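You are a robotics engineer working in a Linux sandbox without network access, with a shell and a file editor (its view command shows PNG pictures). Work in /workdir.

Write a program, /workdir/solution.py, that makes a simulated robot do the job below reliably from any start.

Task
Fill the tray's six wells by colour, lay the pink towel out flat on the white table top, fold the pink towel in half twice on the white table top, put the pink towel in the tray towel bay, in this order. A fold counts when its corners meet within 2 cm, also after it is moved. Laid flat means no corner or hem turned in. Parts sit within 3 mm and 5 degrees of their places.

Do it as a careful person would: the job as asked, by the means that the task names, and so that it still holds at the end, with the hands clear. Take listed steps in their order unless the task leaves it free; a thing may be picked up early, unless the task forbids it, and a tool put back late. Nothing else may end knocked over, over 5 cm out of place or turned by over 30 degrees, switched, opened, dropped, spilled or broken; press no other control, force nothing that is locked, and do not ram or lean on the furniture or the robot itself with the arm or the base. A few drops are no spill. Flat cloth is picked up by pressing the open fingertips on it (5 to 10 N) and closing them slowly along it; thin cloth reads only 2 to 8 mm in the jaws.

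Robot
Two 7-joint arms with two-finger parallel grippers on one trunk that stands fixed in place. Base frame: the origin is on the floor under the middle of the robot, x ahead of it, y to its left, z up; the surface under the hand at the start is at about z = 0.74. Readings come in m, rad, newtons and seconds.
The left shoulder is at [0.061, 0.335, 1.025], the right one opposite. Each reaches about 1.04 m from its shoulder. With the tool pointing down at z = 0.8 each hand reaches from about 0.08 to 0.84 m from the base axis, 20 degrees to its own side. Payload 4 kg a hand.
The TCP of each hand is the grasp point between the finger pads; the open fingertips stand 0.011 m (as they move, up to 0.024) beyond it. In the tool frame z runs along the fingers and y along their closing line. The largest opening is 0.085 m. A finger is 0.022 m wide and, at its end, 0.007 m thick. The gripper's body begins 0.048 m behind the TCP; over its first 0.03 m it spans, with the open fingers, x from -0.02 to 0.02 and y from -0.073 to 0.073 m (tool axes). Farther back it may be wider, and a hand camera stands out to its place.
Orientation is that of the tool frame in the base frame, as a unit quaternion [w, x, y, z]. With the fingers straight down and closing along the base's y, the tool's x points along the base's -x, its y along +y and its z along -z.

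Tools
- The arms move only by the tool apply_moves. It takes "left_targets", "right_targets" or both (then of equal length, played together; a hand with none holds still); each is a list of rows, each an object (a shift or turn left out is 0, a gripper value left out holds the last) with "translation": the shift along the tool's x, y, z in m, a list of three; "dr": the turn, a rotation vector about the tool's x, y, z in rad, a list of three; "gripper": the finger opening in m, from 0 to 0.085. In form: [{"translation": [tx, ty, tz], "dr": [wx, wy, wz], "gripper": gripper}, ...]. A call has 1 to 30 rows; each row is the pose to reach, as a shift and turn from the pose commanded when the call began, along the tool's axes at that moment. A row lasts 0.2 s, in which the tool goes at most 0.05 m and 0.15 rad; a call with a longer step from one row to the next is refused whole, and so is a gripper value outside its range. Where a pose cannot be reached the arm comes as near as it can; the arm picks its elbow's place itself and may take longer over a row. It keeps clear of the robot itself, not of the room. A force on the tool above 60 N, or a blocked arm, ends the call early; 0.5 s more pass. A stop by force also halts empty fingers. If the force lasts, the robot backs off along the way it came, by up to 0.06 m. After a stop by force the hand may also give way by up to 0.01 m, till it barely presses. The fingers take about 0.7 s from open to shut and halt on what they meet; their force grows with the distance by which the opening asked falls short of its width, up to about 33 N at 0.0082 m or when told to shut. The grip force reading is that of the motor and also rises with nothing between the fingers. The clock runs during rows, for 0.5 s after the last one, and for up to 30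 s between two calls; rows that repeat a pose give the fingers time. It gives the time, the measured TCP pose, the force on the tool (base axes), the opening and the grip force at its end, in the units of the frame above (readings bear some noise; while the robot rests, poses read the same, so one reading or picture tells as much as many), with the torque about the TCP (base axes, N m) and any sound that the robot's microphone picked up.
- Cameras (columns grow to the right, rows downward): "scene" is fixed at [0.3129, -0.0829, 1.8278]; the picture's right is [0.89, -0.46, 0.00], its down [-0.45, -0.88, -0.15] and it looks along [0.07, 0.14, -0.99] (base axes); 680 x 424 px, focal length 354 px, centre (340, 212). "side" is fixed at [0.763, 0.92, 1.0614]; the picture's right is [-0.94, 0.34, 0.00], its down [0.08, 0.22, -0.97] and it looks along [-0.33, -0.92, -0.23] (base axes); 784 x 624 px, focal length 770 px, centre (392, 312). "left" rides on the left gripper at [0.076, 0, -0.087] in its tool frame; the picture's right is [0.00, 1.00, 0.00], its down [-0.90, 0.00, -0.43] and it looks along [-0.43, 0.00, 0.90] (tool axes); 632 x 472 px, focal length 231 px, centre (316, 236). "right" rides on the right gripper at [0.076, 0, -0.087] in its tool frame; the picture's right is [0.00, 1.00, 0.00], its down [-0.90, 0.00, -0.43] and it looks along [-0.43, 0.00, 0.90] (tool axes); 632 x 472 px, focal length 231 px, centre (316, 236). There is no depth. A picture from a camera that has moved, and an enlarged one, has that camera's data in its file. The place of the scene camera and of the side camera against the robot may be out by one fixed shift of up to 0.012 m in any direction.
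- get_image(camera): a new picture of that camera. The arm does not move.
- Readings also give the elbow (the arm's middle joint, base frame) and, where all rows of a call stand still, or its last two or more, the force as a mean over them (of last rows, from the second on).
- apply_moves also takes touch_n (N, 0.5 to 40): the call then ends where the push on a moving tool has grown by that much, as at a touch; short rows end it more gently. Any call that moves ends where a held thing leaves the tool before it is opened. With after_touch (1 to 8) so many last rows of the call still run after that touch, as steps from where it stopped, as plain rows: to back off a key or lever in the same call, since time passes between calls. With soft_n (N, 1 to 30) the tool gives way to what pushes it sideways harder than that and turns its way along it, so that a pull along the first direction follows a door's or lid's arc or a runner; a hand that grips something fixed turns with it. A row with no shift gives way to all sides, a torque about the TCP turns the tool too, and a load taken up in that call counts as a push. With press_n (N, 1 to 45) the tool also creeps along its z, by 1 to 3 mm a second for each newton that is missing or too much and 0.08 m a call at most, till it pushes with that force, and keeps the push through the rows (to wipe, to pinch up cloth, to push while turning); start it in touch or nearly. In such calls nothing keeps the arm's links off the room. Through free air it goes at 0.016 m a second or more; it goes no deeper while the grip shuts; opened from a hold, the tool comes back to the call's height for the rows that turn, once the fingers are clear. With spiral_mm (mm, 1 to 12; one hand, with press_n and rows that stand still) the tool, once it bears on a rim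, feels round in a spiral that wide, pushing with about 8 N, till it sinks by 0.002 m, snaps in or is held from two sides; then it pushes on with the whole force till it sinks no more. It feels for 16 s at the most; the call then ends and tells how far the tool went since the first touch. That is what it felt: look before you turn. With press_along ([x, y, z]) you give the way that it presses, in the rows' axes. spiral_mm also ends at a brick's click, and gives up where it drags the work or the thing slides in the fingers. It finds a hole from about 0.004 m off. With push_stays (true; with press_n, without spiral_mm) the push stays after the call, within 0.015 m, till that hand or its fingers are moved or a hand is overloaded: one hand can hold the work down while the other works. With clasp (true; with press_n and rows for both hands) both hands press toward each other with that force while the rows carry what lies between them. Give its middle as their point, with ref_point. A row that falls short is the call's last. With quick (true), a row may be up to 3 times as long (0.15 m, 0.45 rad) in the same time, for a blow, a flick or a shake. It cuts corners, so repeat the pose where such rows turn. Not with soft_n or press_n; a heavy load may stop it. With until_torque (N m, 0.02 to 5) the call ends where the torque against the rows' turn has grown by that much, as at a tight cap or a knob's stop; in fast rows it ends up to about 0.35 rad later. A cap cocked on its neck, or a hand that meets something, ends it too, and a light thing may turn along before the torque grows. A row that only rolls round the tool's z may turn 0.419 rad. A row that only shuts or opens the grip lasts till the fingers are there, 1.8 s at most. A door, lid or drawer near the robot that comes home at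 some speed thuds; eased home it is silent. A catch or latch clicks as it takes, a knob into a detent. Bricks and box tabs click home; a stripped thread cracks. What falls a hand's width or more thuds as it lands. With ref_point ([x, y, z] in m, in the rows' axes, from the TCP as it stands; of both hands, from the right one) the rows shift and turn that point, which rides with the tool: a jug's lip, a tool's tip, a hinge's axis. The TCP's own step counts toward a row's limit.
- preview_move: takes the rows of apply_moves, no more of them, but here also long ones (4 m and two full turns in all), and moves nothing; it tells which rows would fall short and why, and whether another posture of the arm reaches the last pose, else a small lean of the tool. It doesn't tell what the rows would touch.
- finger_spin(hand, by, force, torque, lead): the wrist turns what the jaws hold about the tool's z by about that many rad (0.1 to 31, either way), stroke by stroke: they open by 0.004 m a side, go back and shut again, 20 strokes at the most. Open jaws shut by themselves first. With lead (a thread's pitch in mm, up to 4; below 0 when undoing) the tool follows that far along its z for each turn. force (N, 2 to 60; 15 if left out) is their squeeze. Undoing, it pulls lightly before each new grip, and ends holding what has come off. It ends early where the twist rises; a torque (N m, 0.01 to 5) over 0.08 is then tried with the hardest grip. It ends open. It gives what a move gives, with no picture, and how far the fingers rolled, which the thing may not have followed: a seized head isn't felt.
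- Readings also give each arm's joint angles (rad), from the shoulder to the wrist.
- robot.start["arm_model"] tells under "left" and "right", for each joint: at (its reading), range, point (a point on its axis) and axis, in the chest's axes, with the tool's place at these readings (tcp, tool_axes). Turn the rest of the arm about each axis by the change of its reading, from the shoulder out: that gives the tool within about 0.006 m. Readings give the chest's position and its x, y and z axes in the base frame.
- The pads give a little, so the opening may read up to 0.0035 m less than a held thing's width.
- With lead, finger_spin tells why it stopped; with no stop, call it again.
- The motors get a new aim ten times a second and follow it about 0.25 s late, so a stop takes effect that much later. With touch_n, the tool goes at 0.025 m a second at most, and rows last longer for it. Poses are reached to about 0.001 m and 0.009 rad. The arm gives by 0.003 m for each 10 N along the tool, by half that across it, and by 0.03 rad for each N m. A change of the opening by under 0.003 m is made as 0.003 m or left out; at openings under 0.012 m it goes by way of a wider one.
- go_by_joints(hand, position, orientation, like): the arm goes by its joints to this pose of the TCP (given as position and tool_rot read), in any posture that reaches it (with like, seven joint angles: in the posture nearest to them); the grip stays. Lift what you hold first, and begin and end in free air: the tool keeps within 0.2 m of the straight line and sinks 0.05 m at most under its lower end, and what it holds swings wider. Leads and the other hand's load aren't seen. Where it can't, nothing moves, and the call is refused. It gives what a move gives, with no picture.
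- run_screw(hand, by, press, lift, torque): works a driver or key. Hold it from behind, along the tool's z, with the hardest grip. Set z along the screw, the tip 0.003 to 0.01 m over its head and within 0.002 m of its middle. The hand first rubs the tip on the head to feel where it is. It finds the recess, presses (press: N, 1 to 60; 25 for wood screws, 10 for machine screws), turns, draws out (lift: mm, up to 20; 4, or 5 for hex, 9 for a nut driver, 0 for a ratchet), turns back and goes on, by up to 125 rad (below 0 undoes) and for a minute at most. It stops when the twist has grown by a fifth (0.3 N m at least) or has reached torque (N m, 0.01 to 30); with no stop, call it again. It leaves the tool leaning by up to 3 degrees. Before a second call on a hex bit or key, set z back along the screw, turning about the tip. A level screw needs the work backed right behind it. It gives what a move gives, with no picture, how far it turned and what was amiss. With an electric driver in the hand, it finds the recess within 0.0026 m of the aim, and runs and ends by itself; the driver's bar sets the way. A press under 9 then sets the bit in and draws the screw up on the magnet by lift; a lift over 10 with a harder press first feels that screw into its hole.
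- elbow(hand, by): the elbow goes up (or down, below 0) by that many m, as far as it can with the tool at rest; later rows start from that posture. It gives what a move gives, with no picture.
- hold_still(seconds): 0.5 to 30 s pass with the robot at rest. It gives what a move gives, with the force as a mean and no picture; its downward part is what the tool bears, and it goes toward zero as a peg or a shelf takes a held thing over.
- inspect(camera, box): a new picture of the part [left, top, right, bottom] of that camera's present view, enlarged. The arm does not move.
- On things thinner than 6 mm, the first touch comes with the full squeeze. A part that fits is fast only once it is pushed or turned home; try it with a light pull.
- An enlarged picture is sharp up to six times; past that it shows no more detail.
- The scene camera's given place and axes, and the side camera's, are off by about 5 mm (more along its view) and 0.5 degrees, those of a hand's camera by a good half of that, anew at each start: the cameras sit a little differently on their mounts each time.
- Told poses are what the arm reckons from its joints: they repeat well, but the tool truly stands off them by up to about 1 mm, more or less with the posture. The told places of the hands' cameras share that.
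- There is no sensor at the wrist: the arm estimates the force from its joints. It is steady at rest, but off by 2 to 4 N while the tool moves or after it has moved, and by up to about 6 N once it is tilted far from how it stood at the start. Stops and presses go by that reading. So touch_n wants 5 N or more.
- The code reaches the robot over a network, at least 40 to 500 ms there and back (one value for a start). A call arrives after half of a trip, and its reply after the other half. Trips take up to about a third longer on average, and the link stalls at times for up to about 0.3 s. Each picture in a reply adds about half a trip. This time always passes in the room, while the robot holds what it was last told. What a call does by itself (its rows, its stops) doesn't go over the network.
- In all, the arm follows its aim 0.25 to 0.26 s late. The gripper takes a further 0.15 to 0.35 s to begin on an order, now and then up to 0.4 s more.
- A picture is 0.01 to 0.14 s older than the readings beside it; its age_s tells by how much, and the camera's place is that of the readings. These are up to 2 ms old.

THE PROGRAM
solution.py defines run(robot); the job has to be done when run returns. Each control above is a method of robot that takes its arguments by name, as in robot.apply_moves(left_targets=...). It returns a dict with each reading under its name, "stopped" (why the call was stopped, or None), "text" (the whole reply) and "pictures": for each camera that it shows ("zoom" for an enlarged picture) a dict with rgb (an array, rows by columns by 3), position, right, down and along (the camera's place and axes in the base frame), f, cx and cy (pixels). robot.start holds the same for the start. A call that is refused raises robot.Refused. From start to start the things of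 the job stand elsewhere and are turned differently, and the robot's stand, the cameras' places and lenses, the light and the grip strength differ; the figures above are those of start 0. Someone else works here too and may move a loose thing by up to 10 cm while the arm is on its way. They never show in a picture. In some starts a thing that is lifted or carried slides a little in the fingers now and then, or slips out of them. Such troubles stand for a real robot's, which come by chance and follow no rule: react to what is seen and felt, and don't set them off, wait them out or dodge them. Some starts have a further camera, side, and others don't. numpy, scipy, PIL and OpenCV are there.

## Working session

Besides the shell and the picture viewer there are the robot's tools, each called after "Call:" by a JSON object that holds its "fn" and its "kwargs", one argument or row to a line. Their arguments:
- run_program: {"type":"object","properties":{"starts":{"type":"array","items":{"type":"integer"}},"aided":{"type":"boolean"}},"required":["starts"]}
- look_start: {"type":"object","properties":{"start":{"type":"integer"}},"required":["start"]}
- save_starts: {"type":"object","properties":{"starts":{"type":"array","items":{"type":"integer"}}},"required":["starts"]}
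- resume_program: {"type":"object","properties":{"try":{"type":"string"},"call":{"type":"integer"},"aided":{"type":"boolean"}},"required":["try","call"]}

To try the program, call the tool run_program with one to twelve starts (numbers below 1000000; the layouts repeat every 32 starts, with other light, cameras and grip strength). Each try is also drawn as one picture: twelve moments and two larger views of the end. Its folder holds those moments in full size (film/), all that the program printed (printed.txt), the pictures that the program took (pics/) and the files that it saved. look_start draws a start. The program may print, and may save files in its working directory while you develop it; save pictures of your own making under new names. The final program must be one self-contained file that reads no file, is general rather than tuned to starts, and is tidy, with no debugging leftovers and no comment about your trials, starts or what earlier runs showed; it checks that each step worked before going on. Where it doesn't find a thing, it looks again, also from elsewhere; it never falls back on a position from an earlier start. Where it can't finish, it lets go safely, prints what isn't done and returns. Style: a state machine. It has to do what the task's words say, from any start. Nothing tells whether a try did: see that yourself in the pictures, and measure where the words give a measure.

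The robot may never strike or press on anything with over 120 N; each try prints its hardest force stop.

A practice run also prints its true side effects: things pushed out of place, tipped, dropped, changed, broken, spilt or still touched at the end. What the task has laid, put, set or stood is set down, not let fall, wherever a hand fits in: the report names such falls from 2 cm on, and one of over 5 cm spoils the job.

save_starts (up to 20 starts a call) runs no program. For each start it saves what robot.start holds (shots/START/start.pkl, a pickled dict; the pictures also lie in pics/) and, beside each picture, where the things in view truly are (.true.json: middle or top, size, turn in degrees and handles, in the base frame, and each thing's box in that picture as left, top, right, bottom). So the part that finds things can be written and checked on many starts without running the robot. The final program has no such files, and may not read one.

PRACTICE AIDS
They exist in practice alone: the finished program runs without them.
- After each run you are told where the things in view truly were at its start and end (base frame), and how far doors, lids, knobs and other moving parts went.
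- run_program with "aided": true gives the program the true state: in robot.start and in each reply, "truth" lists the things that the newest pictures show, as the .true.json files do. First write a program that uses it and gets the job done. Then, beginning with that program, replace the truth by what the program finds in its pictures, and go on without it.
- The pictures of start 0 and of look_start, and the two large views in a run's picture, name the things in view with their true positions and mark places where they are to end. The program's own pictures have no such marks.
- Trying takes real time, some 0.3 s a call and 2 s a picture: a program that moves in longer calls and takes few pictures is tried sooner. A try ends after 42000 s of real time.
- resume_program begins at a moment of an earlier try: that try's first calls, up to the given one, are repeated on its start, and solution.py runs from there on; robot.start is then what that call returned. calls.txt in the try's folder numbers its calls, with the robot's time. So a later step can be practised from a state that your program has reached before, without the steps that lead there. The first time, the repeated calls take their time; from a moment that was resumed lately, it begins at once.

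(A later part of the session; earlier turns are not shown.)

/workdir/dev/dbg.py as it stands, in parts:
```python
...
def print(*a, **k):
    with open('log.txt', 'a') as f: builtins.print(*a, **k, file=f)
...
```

```bash
cd /workdir/runs
grep -h RESULT 033_start*/log.txt | grep -v held | sort | cut -c8-150; for s in 0 1 2 3 5 6 7 8 10 11; do echo -n "$s: "; python3 - <<EOF
import re
out=[]
for l in open('033_start$s/log.txt'):
    m=re.search(r'KEEP \d+ relief call \d+ ([\d.]+)',l)
    if m: out.append(str(round(float(m[1])*100)))
    elif '] one' in l: out.append('1c' if 'True' in l else '1')
    elif '] two' in l: out.append('2W' if l.strip().endswith('True') else '2')
    elif l.startswith('RESULT') and 'held' not in l: out.append('['+l.split()[1]+']')
    elif re.match(r'[a-z ]+:',l): out.append('<'+l.split(':',1)[1].strip()[:38]+'>')
    elif 'given' in l: out.append('GIVEUP')
print(' '.join(out))
EOF
done
```

```text
A0 l: over  33.2 s  19.4 dz   0 r: over  -1.5 s  11.9 dz   9 top 0.758 ([0.0036, 0.0029], [16, 12], [[0.0, 0.0], [0.0, 0.0]])
A0 l: over  39.4 s  22.4 dz   0 r: over   1.2 s  13.0 dz   9 top 0.758 ([0.0043, 0.0043], [11, 20], [[0.0, 1.0], [0.0, 0.0]])
A0 l: over -48.7 s  15.0 dz  11 r: over -65.3 s   5.3 dz  12 top 0.766 ([0.0036, 0.004], [21, 20], [[1.0, 0.0], [0.0, 0.0]])
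A45 l: over   9.4 s   9.6 dz  14 r: over   0.0 s   0.0 dz   8 top 0.759 ([0.0039, 0.0039], [17, 18], [[0.0, 1.0], [0.0, 0.0]])
A45 l: over  16.9 s  14.2 dz  10 r: over  -3.0 s   5.0 dz   4 top 0.759 ([0.0043, 0.0036], [17, 31], [[0.0, 0.0], [0.0, 0.0]])
A45 l: over  19.5 s  12.8 dz   3 r: over -11.5 s  12.6 dz  12 top 0.759 ([0.0041, 0.0035], [20, 15], [[0.0, 0.0], [-1.0, 0.0]])
A45 l: over  22.1 s  17.9 dz  -2 r: over  -6.0 s  12.0 dz   4 top 0.758 ([0.004, 0.0044], [14, 20], [[-1.0, 0.0], [0.0, 0.0]])
A45 l: over -63.0 s   9.2 dz  12 r: over -93.0 s   6.3 dz  11 top 0.763 ([0.0038, 0.0029], [17, 26], [[0.0, 0.0], [0.0, 0.0]])
C30 l: over   7.9 s   2.4 dz   3 r: over  12.0 s   0.6 dz   4 top 0.772 [0.0044, 0.0044]
C30 l: over  11.1 s  -1.5 dz   3 r: over  10.9 s   2.5 dz   8 top 0.772 [0.004, 0.004]
C30 l: over  15.0 s  -0.1 dz   9 r: over  11.0 s  -1.1 dz   7 top 0.77 [0.0041, 0.0041]
C30 l: over  15.8 s -10.9 dz   9 r: over  10.0 s  -0.3 dz   7 top 0.766 [0.0039, 0.0039]
C30 l: over  18.0 s   0.8 dz  -1 r: over  12.0 s   0.8 dz   2 top 0.772 [0.0044, 0.0039]
C55 l: over  10.0 s   7.0 dz   1 r: over   9.0 s   4.0 dz   4 top 0.761 [0.0041, 0.0043]
C55 l: over  10.9 s  10.1 dz   8 r: over   0.9 s  11.0 dz   8 top 0.763 [0.0041, 0.0041]
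C55 l: over  11.0 s  -0.9 dz   9 r: over  19.0 s  -0.8 dz   0 top 0.759 [0.0044, 0.006]
C55 l: over  13.4 s  12.6 dz   2 r: over  25.7 s  23.2 dz  15 top 0.768 [0.0039, 0.006]
C55 l: over  17.9 s  -4.4 dz   0 r: over  15.0 s  -1.3 dz   0 top 0.773 [0.0042, 0.0042]
C55 l: over  19.0 s   2.2 dz   6 r: over  14.0 s   0.1 dz  15 top 0.76 [0.006, 0.0048]
C55 l: over  23.7 s   8.8 dz   0 r: over  23.0 s   0.7 dz   0 top 0.773 [0.0041, 0.0043]
0: 37 1 54 2W 98 2W 100 2W 99 2W 98 2W 98 50 [C30] 50 1 51 1 60 2 85 2W <the left hand has no hold on the towel> 88 2W 100 2W 100 51 [A45] 51 1 54 2 67 2W <the right hand has no hold on the towe> 68 2 99 2W 100 53 [C55] GIVEUP
1: 37 1 52 1 43 1c 45 1 46 1c 49 1c 32 1 40 1 47 2 65 2W 98 2W 100 <the left hand has no hold on the towel> 98 50 [C55] 50 1 48 1c 47 2 93 2W 100 2W 100 2W <the left hand has no hold on the towel> 98 2W GIVEUP
2: 37 1 40 2 <the left hand has no hold on the towel> 41 1 <the right hand has no hold on the towe> 42 1 37 1 54 2 76 2W 99 2W 99 2W 99 2W <a move was stopped: out of reach> <a move was stopped: out of reach> <a move was stopped: out of reach> <a move was stopped: out of reach> <a move was stopped: out of reach> <a move was stopped: out of reach> <a move was stopped: out of reach> <a move was stopped: out of reach> <a move was stopped: out of reach> <a move was stopped: out of reach> GIVEUP
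3: 36 1c 52 2 <the left hand has no hold on the towel> 53 2 99 2W 100 51 [C55] 51 1 50 1c 55 1c 68 2 75 2W 97 2W 100 53 [A0] 53 1c 51 2 61 2 99 50 [C30] 50 1 38 2 96 2 100 51 [A45]
5: 38 1c 58 2 54 2 <the left hand has no hold on the towel> 57 2 <the left hand has no hold on the towel> 58 2 93 2W <the left hand has no hold on the towel> 94 2W 100 2W 100 2W 98 2W 100 2W 100 49 [A45] 49 2 <the left hand has no hold on the towel> 48 2 <the left hand has no hold on the towel> 49 2 <the left hand has no hold on the towel> 48 2 <the left hand has no hold on the towel> 49 2 <the left hand has no hold on the towel> 48 2 <the left hand has no hold on the towel> 48 2 <the left hand has no hold on the towel> 49 2 <the left hand has no hold on the towel> GIVEUP
6: 37 1c 59 2W 91 2W 100 53 [A45] 53 2 51 2 95 2W 99 2W 99 50 [C55] 50 1 47 2 59 2 93 2 97 2 100 47 [A0] 47 2 82 2W 100 51 [C30]
7: 29 1 48 2 98 2W <the left hand has no hold on the towel> 98 52 [C55] 52 1 40 1c 35 1c 43 1 56 1 46 1 44 1 41 1 49 2W 100 2W 100 2 100 2 100 55 [A0] 55 1c 48 1c 53 2 GIVEUP
8: 37 1c 36 2 70 2 99 50 [C30] 50 1 36 1 37 1 54 1c 48 2 64 2 100 51 [A45] 51 1 56 1c 54 2 74 2W 97 2W 100 51 [C55] 51 1 40 2 <a move was stopped: stopped in row 7 (> 35 1c GIVEUP
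10: 36 1c 44 2 53 2W 100 51 [C30] 51 1 43 1 35 2W 35 1c 41 1 <the right hand has no hold on the towe> 41 1 50 1c 48 1 <a move was stopped: out of reach> <a move was stopped: out of reach> <a move was stopped: out of reach> <a move was stopped: out of reach> <a move was stopped: out of reach> <a move was stopped: out of reach> <a move was stopped: out of reach> <a move was stopped: out of reach> GIVEUP
11: 36 1c 41 1 44 2 73 2 66 1c 46 1c 49 2 69 2 92 2 96 2W 100 52 [C55] 52 1 38 1 53 1c 37 1c 39 1 47 2 <the left hand has no hold on the towel> 48 2 <the left hand has no hold on the towel> 50 2 <the left hand has no hold on the towel> 51 2 <the left hand has no hold on the towel> GIVEUP
```

```bash
cd /workdir; ls dev dev/src; wc -l dev/src/*
```

```text
dev:
build.py
cams.py
col.py
dbg.py
e1.py
e10.py
e11.py
e12.py
e13.py
e14.py
e15.py
e16.py
e17.py
e18.py
e19.py
e2.py
e20.py
e21.py
e22.py
e23.py
e24.py
e3.py
ex.py
lib0.py
m1.png
m2.png
mk.sh
mont.py
off.py
r1.py
r2.py
res.sh
show.sh
sol.py
src
summ.py
summ2.py
t1.py
t2.py
t3.py
t4.py
t5.py
t6.py
t7.py
t8.py
t9.py
util.py
xf.py
xl.py

dev/src:
00_head.py
10_motion.py
20_vision.py
30_things.py
40_wells.py
50_relief.py
60_spread.py
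70_fold.py
90_job.py
   60 dev/src/00_head.py
  191 dev/src/10_motion.py
  240 dev/src/20_vision.py
  296 dev/src/30_things.py
  357 dev/src/40_wells.py
  158 dev/src/50_relief.py
  322 dev/src/60_spread.py
  141 dev/src/70_fold.py
   64 dev/src/90_job.py
 1829 total
```

```bash
cd /workdir/dev; cat src/00_head* src/10_motion* src/20_vision*
```

```text
"""Fill the tray's wells by colour, lay the towel flat, fold it twice and put it in the bay.

The job is a state machine (see Job.STATES). Every place that a hand goes to is
measured in pictures of the present start; only the shapes and colours of the
things and the robot's own build are known beforehand. Units: m, rad, N, s.
"""
import functools
import itertools
import math
from dataclasses import dataclass

import cv2
import numpy as np
from scipy.optimize import least_squares
from scipy.spatial.transform import Rotation

HANDS = ("left", "right")
UP = np.array([0.0, 0.0, 1.0])
TABLE_Z = 0.74


class Setback(Exception):
    """A step did not work; the state machine decides how to go on."""


def unit(v):
    v = np.asarray(v, float)
    return v / np.maximum(np.linalg.norm(v, axis=-1, keepdims=True), 1e-12)


def norm(v):
    return np.linalg.norm(v, axis=-1)


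def at_height(xy, z):
    xy = np.asarray(xy, float)[..., :2]
    return np.concatenate([xy, np.broadcast_to(z, xy.shape[:-1])[..., None]], -1)


def heading(angle):
    return np.stack([np.cos(angle), np.sin(angle)], -1)


def angle_of(v):
    return math.atan2(v[1], v[0])


def left_of(v):
    """The level vector a quarter turn anticlockwise from v."""
    return np.stack([-v[..., 1], v[..., 0]], -1)


def nearest_turn(angle, to, period=2 * math.pi):
    """The angle, changed by whole periods to lie nearest to another."""
    return to + (angle - to + period / 2) % period - period / 2


def turn_about(rotvec):
    return Rotation.from_rotvec(rotvec).as_matrix()


# ------------------------------------------------------------------ the arms

TOOL_DOWN = np.diag([-1.0, 1.0, -1.0])
FULL_OPEN = 0.085
ROW_TIME = 0.2
MAX_ROWS = 30
WRIST_TO_TCP = 0.309
WRIST_RANGE = (0.262, 0.718)      # distance of the wrist from the shoulder
YAW_RANGE = math.radians(135)     # to either side of the last joint's middle


def tip_length(opening):
    """How far the fingertips stand beyond the TCP; they swing on links."""
    return math.sqrt(0.057 ** 2 - (opening / 2 - 0.006) ** 2) - 0.0327


def hand_boxes(opening):
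    """The hand as boxes in the tool frame: an array of (low corner, high corner)."""
    gap, tip = opening / 2, tip_length(opening)
    finger = [((-0.011, gap, tip - 0.010), (0.011, gap + 0.008, tip)),
              ((-0.011, gap, tip - 0.036), (0.011, gap + 0.015, tip - 0.010)),
              ((-0.020, gap, -0.05), (0.020, min(gap + 0.042, 0.074), tip - 0.036))]
    mirrored = [((a[0], -b[1], a[2]), (b[0], -a[1], b[2])) for a, b in finger]
    rest = [((-0.022, -0.074, -0.085), (0.022, 0.074, -0.048)),
            ((-0.047, -0.047, -0.300), (0.047, 0.047, -0.075)),
            ((-0.072, -0.018, -0.115), (-0.030, 0.018, -0.072)),
            ((0.040, -0.020, -0.125), (0.105, 0.020, -0.072))]
    return np.array(finger + mirrored + rest)


class Pose:
    """A place of the TCP. The tool points down, turned by yaw about the vertical
    (not wrapped), then leant so that the fingers point along the level vector lean."""

    def __init__(self, xyz, yaw, lean=(0.0, 0.0), grip=None):
        self.xyz = np.array(xyz, float)
        self.yaw = float(yaw)
        self.lean = np.array(lean, float)
        self.grip = grip

    @classmethod
    def of(cls, xyz, rot, near_yaw):
        z = rot[:, 2]
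        lean = unit(z[:2]) * math.atan2(norm(z[:2]), -z[2])
        level = turn_about([lean[1], -lean[0], 0.0]).T @ rot @ TOOL_DOWN
        return cls(xyz, nearest_turn(angle_of(level[:, 0]), near_yaw), lean)

    def rot(self):
        return turn_about([self.lean[1], -self.lean[0], 0.0]) @ turn_about(UP * self.yaw) @ TOOL_DOWN

    def but(self, xyz=None, z=None, by=0.0, yaw=None, lean=None, grip=None):
        xyz = self.xyz if xyz is None else xyz
        return Pose((xyz if z is None else at_height(xyz, z)) + np.asarray(by),
                    self.yaw if yaw is None else yaw, self.lean if lean is None else lean, grip)

    def towards(self, other, share):
        return Pose(self.xyz + share * (other.xyz - self.xyz), self.yaw + share * (other.yaw - self.yaw),
                    self.lean + share * (other.lean - self.lean), other.grip)

    def turn_to(self, other):
        return math.hypot(other.yaw - self.yaw, norm(other.lean - self.lean))

    def clearance(self, opening, points):
        """The distance of each point from the hand."""
        local = ((points - self.xyz) @ self.rot)[:, None]
        boxes = hand_boxes(opening)
        return norm(np.maximum(np.maximum(boxes[:, 0] - local, local - boxes[:, 1]), 0)).min(1)


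class Arms:
    """Moves the hands along paths of poses and keeps their latest readings."""

    def __init__(self, robot):
        self.robot = robot
        self.reading = robot.start
        chest = np.array(robot.start["chest position"])
        self.shoulder = {h: chest + robot.start["arm_model"][h]["point"][1] for h in HANDS}
        self.opening = {h: FULL_OPEN for h in HANDS}
        self.aim = {}
        for h in HANDS:
            self.forget_aim(h)

    def pose(self, hand):
        """The measured pose."""
        w, x, y, z = self.reading[hand + "_tool_rot"]
        near = self.aim[hand].yaw if hand in self.aim else self.yaw_by_joints(hand)
        return Pose.of(self.reading[hand + "_position"], Rotation.from_quat([x, y, z, w]).as_matrix(), near)

    def yaw_by_joints(self, hand):
        roll = self.reading[hand + "_joint angles"][6] * (-1 if hand == "left" else 1)
        return self.middle_yaw(hand, self.reading[hand + "_position"]) + roll

    def forget_aim(self, hand):
        self.aim.pop(hand, None)
        self.aim[hand] = self.pose(hand)

    def width(self, hand):
        return self.reading[hand + "_grip_width"]

    def middle_yaw(self, hand, xy):
        """The yaw at which the last joint is in the middle of its range."""
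        return angle_of(np.asarray(xy)[:2] - self.shoulder[hand][:2]) - math.pi

    def reaches(self, hand, pose):
        wrist = pose.xyz - WRIST_TO_TCP * pose.rot[:, 2]
        return (WRIST_RANGE[0] <= norm(wrist - self.shoulder[hand]) <= WRIST_RANGE[1]
                and abs(pose.yaw - self.middle_yaw(hand, wrist)) <= YAW_RANGE)

    def leant_into_reach(self, hand, pose):
        """The pose, leant as little as it takes for the arm to get there."""
        outward = unit((pose.xyz - self.shoulder[hand])[:2])
        for lean in sorted(np.arange(-0.5, 1.1, 0.04), key=abs):
            leant = pose.but(lean=pose.lean + lean * outward, grip=pose.grip)
            if self.reaches(hand, leant):
                return leant
        return pose

    def move(self, paths, speed=0.24, rest=0, **options):
        """Goes through the poses given for each hand, all hands in step. Returns why
        it was stopped, or None; a pose that is not reached counts as a stop."""
        tracks = self._tracks({h: p if isinstance(p, list) else [p] for h, p in paths.items()}, speed, rest)
        count = len(next(iter(tracks.values())))
        start = 0
        while start < count:
            end = start + 1
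            while end < min(count, start + MAX_ROWS) and all(
                    self.aim[h].turn_to(t[end]) < 2.9 for h, t in tracks.items()):
                end += 1
            stopped = self._play({h: t[start:end] for h, t in tracks.items()}, options)
            if stopped:
                return stopped
            start = end
        return None

    def _tracks(self, paths, speed, rest):
        tracks = {h: [] for h in paths}
        last = {h: self.aim[h] for h in paths}
        for goals in zip(*paths.values()):
            goals = dict(zip(paths, goals))
            rows = max(max(norm(g.xyz - last[h].xyz) / (speed * ROW_TIME), last[h].turn_to(g) / 0.14)
                       for h, g in goals.items())
            rows = max(1, math.ceil(rows))
            for h, goal in goals.items():
                tracks[h] += [last[h].towards(goal, (i + 1) / rows) for i in range(rows)]
            last = goals
        return {h: t + t[-1:] * rest for h, t in tracks.items()}

    def _play(self, tracks, options):
        targets = {}
        for h, track in tracks.items():
            aim = self.aim[h]
            rows = targets[h + "_targets"] = []
            for pose in track:
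                rows.append({"translation": (aim.rot.T @ (pose.xyz - aim.xyz)).tolist(),
                             "dr": Rotation.from_matrix(aim.rot.T @ pose.rot).as_rotvec().tolist()})
                if pose.grip is not None:
                    rows[-1]["gripper"] = self.opening[h] = float(np.clip(pose.grip, 0, FULL_OPEN))
        self.reading = self.robot.apply_moves(**targets, **options)
        stopped = self.reading["stopped"]
        if not stopped and "out of reach" in self.reading["text"]:
            stopped = "out of reach"
        for h, track in tracks.items():
            measured = self.pose(h) if stopped else Pose.of(self.pose(h).xyz, self.pose(h).rot, track[-1].yaw)
            settled = not stopped and not options and norm(measured.xyz - track[-1].xyz) < 0.002
            self.aim[h] = track[-1].towards(measured, 0.3 if settled else 1.0)
        return stopped

    def go(self, paths, **options):
        """A move that has to get to its end."""
        stopped = self.move(paths, **options)
        if stopped:
            raise Setback("a move was stopped: " + stopped)

    def grip(self, hand, opening):
        return self.move({hand: self.aim[hand].but(grip=opening)})

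    def swing(self, hand, pose):
        """Goes through free air by the joints and ends with the elbow up."""
        side = -1 if hand == "left" else 1
        middle = self.middle_yaw(hand, pose.xyz)
        like = [side * (middle + math.pi), 0.5, 0.0, 1.5, 0.0, 1.1, side * (pose.yaw - middle)]
        x, y, z, w = Rotation.from_matrix(pose.rot).as_quat().tolist()
        try:
            self.reading = self.robot.go_by_joints(hand=hand, position=pose.xyz.tolist(),
                                                   orientation=[w, x, y, z], like=like)
        except self.robot.Refused as refusal:
            raise Setback(f"the {hand} arm finds no way: {refusal}") from None
        self.forget_aim(hand)


# ------------------------------------------------------------------ the cameras

# Hue (degrees) and saturation of the log colour ratios, after white balance: the range
# of the hue, then the least saturation where a gloss pales it, the usual least and the most.
COLOURS = {"green": (135, 205, 0.12, 0.22, 9.0), "orange": (44, 68, 0.30, 0.74, 9.0),
           "red": (4, 42, 0.30, 0.66, 9.0), "blue": (215, 264, 0.12, 0.30, 9.0),
           "purple": (266, 325, 0.12, 0.21, 9.0), "wood": (60, 88, 0.30, 0.36, 0.88),
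           "pink": (-14, 38, 0.14, 0.19, 0.72)}


def colour_terms(rgb, white):
    """Hue, saturation and log brightness of pixels, against the table's white."""
    r, g, b = np.moveaxis(np.log((rgb + 2.0) / (white + 2.0)), -1, 0)
    across, along = r - g, 1.155 * ((r + g) / 2 - b)
    return (np.degrees(np.arctan2(along, across)) + 30) % 360 - 30, np.hypot(across, along), (r + g + b) / 3


def has_colour(terms, colour, pale=False):
    hue, saturation, brightness = terms
    if colour == "black":
        return (brightness < (-0.7 if pale else -0.9)) & (saturation < (0.42 if pale else 0.36))
    hue_from, hue_to, palest, least, most = COLOURS[colour]
    return (hue > hue_from) & (hue < hue_to) & (saturation > (palest if pale else least)) & (saturation < most)


class View:
    """One picture with its camera. mount is the camera's own small shift and turn."""

    def __init__(self, picture, white, mount=np.zeros(6)):
        self.rgb = cv2.GaussianBlur(picture["rgb"].astype(np.float32), (0, 0), 0.8)
        self.height, self.width = self.rgb.shape[:2]
        self.f = picture["f"]
        self.centre = np.array([picture["cx"], picture["cy"]], float)
        self.told_place = np.array(picture["position"], float)
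        self.told_axes = np.array([picture["right"], picture["down"], picture["along"]], float).T
        self.white = white
        self.hidden = np.zeros((self.height, self.width), np.uint8)
        self.remount(mount)

    def remount(self, mount):
        self.place = self.told_place + self.told_axes @ mount[:3]
        self.axes = self.told_axes @ turn_about(mount[3:])

    def project(self, points):
        local = (points - self.place) @ self.axes
        return self.centre + self.f * local[..., :2] / np.maximum(local[..., 2:], 1e-3)

    def rays(self, pixels):
        return at_height((pixels - self.centre) / self.f, 1.0) @ self.axes.T

    def on_level(self, pixels, z):
        rays = self.rays(pixels)
        return self.place + rays * (z - self.place[2]) / np.minimum(rays[..., 2:], -1e-3)

    def sample(self, image, pixels, outside=0.0):
        """Values of an image of this view at pixels (any shape that ends in 2)."""
        flat = np.clip(pixels.reshape(-1, 2) - 0.5, -9, 9999).astype(np.float32)
        flat = np.pad(flat, ((0, -len(flat) % 512), (0, 0))).reshape(-1, 512, 2)
        values = cv2.remap(image, flat, None, cv2.INTER_LINEAR, borderValue=(outside,) * 4)
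        return values.reshape(-1, *image.shape[2:])[:pixels.size // 2].reshape(*pixels.shape[:-1], *image.shape[2:])

    def sees(self, pixels):
        return self.sample(self.hidden, pixels, outside=255) == 0

    def covered_by(self, pieces, margin=0):
        """The pixels that convex pieces in front of the camera take up."""
        covered = np.zeros((self.height, self.width), np.uint8)
        for piece in pieces:
            hull = cv2.convexHull(np.clip(self.project(piece), -2e4, 2e4).astype(np.int32))
            cv2.fillConvexPoly(covered, hull, 255)
            if margin:
                cv2.polylines(covered, [hull], True, 255, 2 * margin)
        return covered

    def hide(self, pieces, margin=0):
        """Marks what convex pieces take up as not to be used."""
        self.hidden |= self.covered_by(pieces, margin)

    def hide_hand(self, pose, opening):
        for box in hand_boxes(opening)[:-1]:
            corners = np.array(list(itertools.product(*np.maximum(box, [-1, -1, -0.09]).T)))
            points = pose.xyz + corners @ pose.rot.T
            if ((points - self.place) @ self.axes[:, 2]).min() > 0.005:
                self.hide([points], margin=round(self.f * 0.015))

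    def terms(self):
        return colour_terms(self.rgb, self.white)

    def mask(self, colour):
        return (has_colour(self.terms, colour) & (self.hidden == 0)).astype(np.float32)

    def balance(self, table_z):
        """Takes the white from the bare table, where enough of it is in view."""
        pixels = np.stack(np.meshgrid(np.arange(4, self.width, 8), np.arange(4, self.height, 8)), -1) + 0.5
        ground = self.on_level(pixels, table_z)
        rgb = self.sample(self.rgb, pixels)
        bare = self.sees(pixels) & (np.abs(ground[..., 0] - 0.58) < 0.3) & (np.abs(ground[..., 1]) < 0.45)
        if self.white is None:
            pale = bare & (rgb.max(-1) < 1.45 * rgb.min(-1))
            pale = rgb[pale] if pale.sum() > 50 else rgb.reshape(-1, 3)
            redness = np.log((pale[:, 0] + 2) / (pale[:, 1] + 2))
            self.white = np.median(pale[redness < np.percentile(redness, 15) + 0.1], 0)
        _, saturation, brightness = colour_terms(rgb, self.white)
        bare &= (saturation < 0.15) & (brightness > -0.6)
        if bare.mean() > 0.12:
            self.white = np.median(rgb[bare], 0)

    def edges(self, colour, pixels, normals, reach):
        """Looks along the outward normals for the edge at which the colour ends. Returns how
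        far from the pixels that is, whether an edge was found, and whether one could be."""
        half = max(2, round(self.f / 200))
        steps = np.arange(-reach - half - 1, reach + half + 2)
        line = pixels[:, None] + steps[:, None] * normals[:, None]
        aside = left_of(normals)[:, None] * half / 4
        rgb = sum(self.sample(self.rgb, line + k * aside) for k in range(-2, 3)) / 5
        seen = self.sees(line)
        coloured = np.cumsum(has_colour(colour_terms(rgb, self.white), colour, pale=True), 1)
        slope = norm(np.gradient(rgb, axis=1))
        at = np.arange(half + 1, len(steps) - half - 1)
        inside = (coloured[:, at - 1] - coloured[:, at - half - 1]) / half
        outside = (coloured[:, at + half + 1] - coloured[:, at + 1]) / half
        peak = (slope[:, at] >= slope[:, at - 1]) & (slope[:, at] > slope[:, at + 1]) & seen[:, at]
        quality = peak * slope[:, at] / (slope[:, at] + 4) * inside * (1 - 0.6 * outside)
        best = (quality * np.exp(-(steps[at] / reach) ** 2)).argmax(1)
        rows = np.arange(len(pixels))
        before, top, after = (slope[rows, at[best] + k] for k in (-1, 0, 1))
        offset = steps[at[best]] + 0.5 * (after - before) / np.maximum(2 * top - before - after, 1e-6)
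        return offset, quality[rows, best] > 0.17, seen[:, len(steps) // 2]


class Eyes:
    """Takes pictures with the hand cameras and the scene camera."""

    def __init__(self, robot, arms):
        self.robot, self.arms = robot, arms
        self.table_z = TABLE_Z
        self.mount = {h: np.zeros(6) for h in (*HANDS, "scene")}
        self.whole = {}

    def _view(self, camera, picture):
        view = View(picture, self.whole[camera].white if camera in self.whole else None, self.mount[camera])
        if camera in HANDS:
            view.hide_hand(self.arms.pose(camera), self.arms.width(camera))
        return view

    def look(self, camera):
        view = self._view(camera, self.robot.get_image(camera=camera)["pictures"][camera])
        view.balance(self.table_z)
        self.whole[camera] = view
        return view

    def close_up(self, whole, camera, points, margin=12):
        """An enlarged picture of the points, from where the whole view was taken."""
        pixels = whole.project(np.asarray(points).reshape(-1, 3))
        size = np.array([whole.width, whole.height])
        span = size * np.clip(((np.ptp(pixels, axis=0) + 2 * margin) / size).max(), 1 / 5, 1)
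        corner = np.clip((pixels.min(0) + pixels.max(0) - span) / 2, 0, size - span)
        box = [int(v) for v in (*corner, *(corner + span))]
        return self._view(camera, self.robot.inspect(camera=camera, box=box)["pictures"]["zoom"])


def resample(outline, count):
    """Evenly spaced places on a closed polygon: the edge each lies on and how far along it."""
    lengths = norm(np.roll(outline, -1, 0) - outline)
    ends = np.cumsum(lengths)
    at = (np.arange(count) + 0.5) / count * ends[-1]
    edge = np.searchsorted(ends, at)
    return edge, 1 - (ends[edge] - at) / lengths[edge]


def silhouette(view, pieces, covers=(), count=110):
    """Points on the outline of convex pieces, clear of those that only cover them, and the
    outline's normals in the picture."""
    pixels = [view.project(p).astype(np.float32) for p in (*pieces, *covers)]
    hulls = [cv2.convexHull(p, returnPoints=False)[:, 0] for p in pixels]
    points, normals = [], []
    for k, (piece, flat, hull) in enumerate(zip(pieces, pixels, hulls)):
        edge, share = resample(flat[hull], count // len(pieces))
        a, b = hull[edge], np.roll(hull, -1)[edge]
        point = piece[a] + share[:, None] * (piece[b] - piece[a])
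        normal = left_of(unit(flat[b] - flat[a]))
        normal *= np.sign(((flat[a] - flat[hull].mean(0)) * normal).sum(1, keepdims=True))
        free = [all(cv2.pointPolygonTest(pixels[j][hulls[j]], tuple(p), True) < -2
                    for j in range(len(pixels)) if j != k) for p in view.project(point).tolist()]
        points.append(point[free])
        normals.append(normal[free])
    return np.vstack(points), np.vstack(normals)


def fit_outline(view, outline, foot, rot, freedoms, reach):
    """Shifts and turns a rigid thing till its outline lies on the edges of its colours.

    outline(foot, rot) lists (colour, points, normals); each of the freedoms is a shift
    and a turn about the foot, as large as the doubt in it; reach is how far off the
    outline may be at first. Returns the new foot and rot and the share that fits."""
    freedoms = np.asarray(freedoms, float)
    per_metre = view.f / norm(foot - view.place)
    fine = max(0.6, 0.00025 * per_metre)
    amounts = np.zeros(len(freedoms))
    fitting = 0.0
    for scale in (1.0, 1.0, 0.6, 0.35, 0.2, 0.1, 0.0):
        search = max(3, round(scale * reach * per_metre), round(4 * fine))
        twist = amounts @ freedoms
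        origin = foot + twist[:3]
        slopes, offsets, visible = [], [], 0
        for colour, points, normals in outline(origin, turn_about(twist[3:]) @ rot):
            if len(points):
                pixels = view.project(points)
                offset, found, seen = view.edges(colour, pixels, normals, search)
                moved = points + 0.01 * (freedoms[:, None, :3] + np.cross(freedoms[:, None, 3:], points - origin))
                slopes.append((100 * (view.project(moved) - pixels) * normals).sum(-1).T[found])
                offsets.append(offset[found])
                visible += seen.sum()
        if sum(map(len, offsets)) < 8:
            return foot, rot, 0.0
        slopes, offsets = np.vstack(slopes), np.concatenate(offsets)
        step = np.zeros(len(freedoms))
        for width in np.geomspace(max(fine, search / 2), max(fine, search / 6), 4):
            weights = 0.25 / width ** 2 / (1 + ((offsets - slopes @ step) / width) ** 2) ** 2
            step = np.linalg.solve((slopes.T * weights) @ slopes + np.eye(len(step)),
                                   (slopes.T * weights) @ offsets - amounts)
        amounts = amounts + step
        fitting = (np.abs(offsets - slopes @ step) < 2.5 * fine).sum() / max(visible, 20)
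    twist = amounts @ freedoms
    return foot + twist[:3], turn_about(twist[3:]) @ rot, fitting


def shifts(directions, doubt):
    return [np.r_[np.asarray(d) * doubt, 0, 0, 0] for d in directions]


def turns(axes, doubt, pivot=np.zeros(3)):
    """Freedoms to turn about a pivot, which is given from the foot."""
    return [np.r_[np.cross(pivot, a), a] * doubt for a in axes]


LEVEL = np.eye(3)[:2]
```

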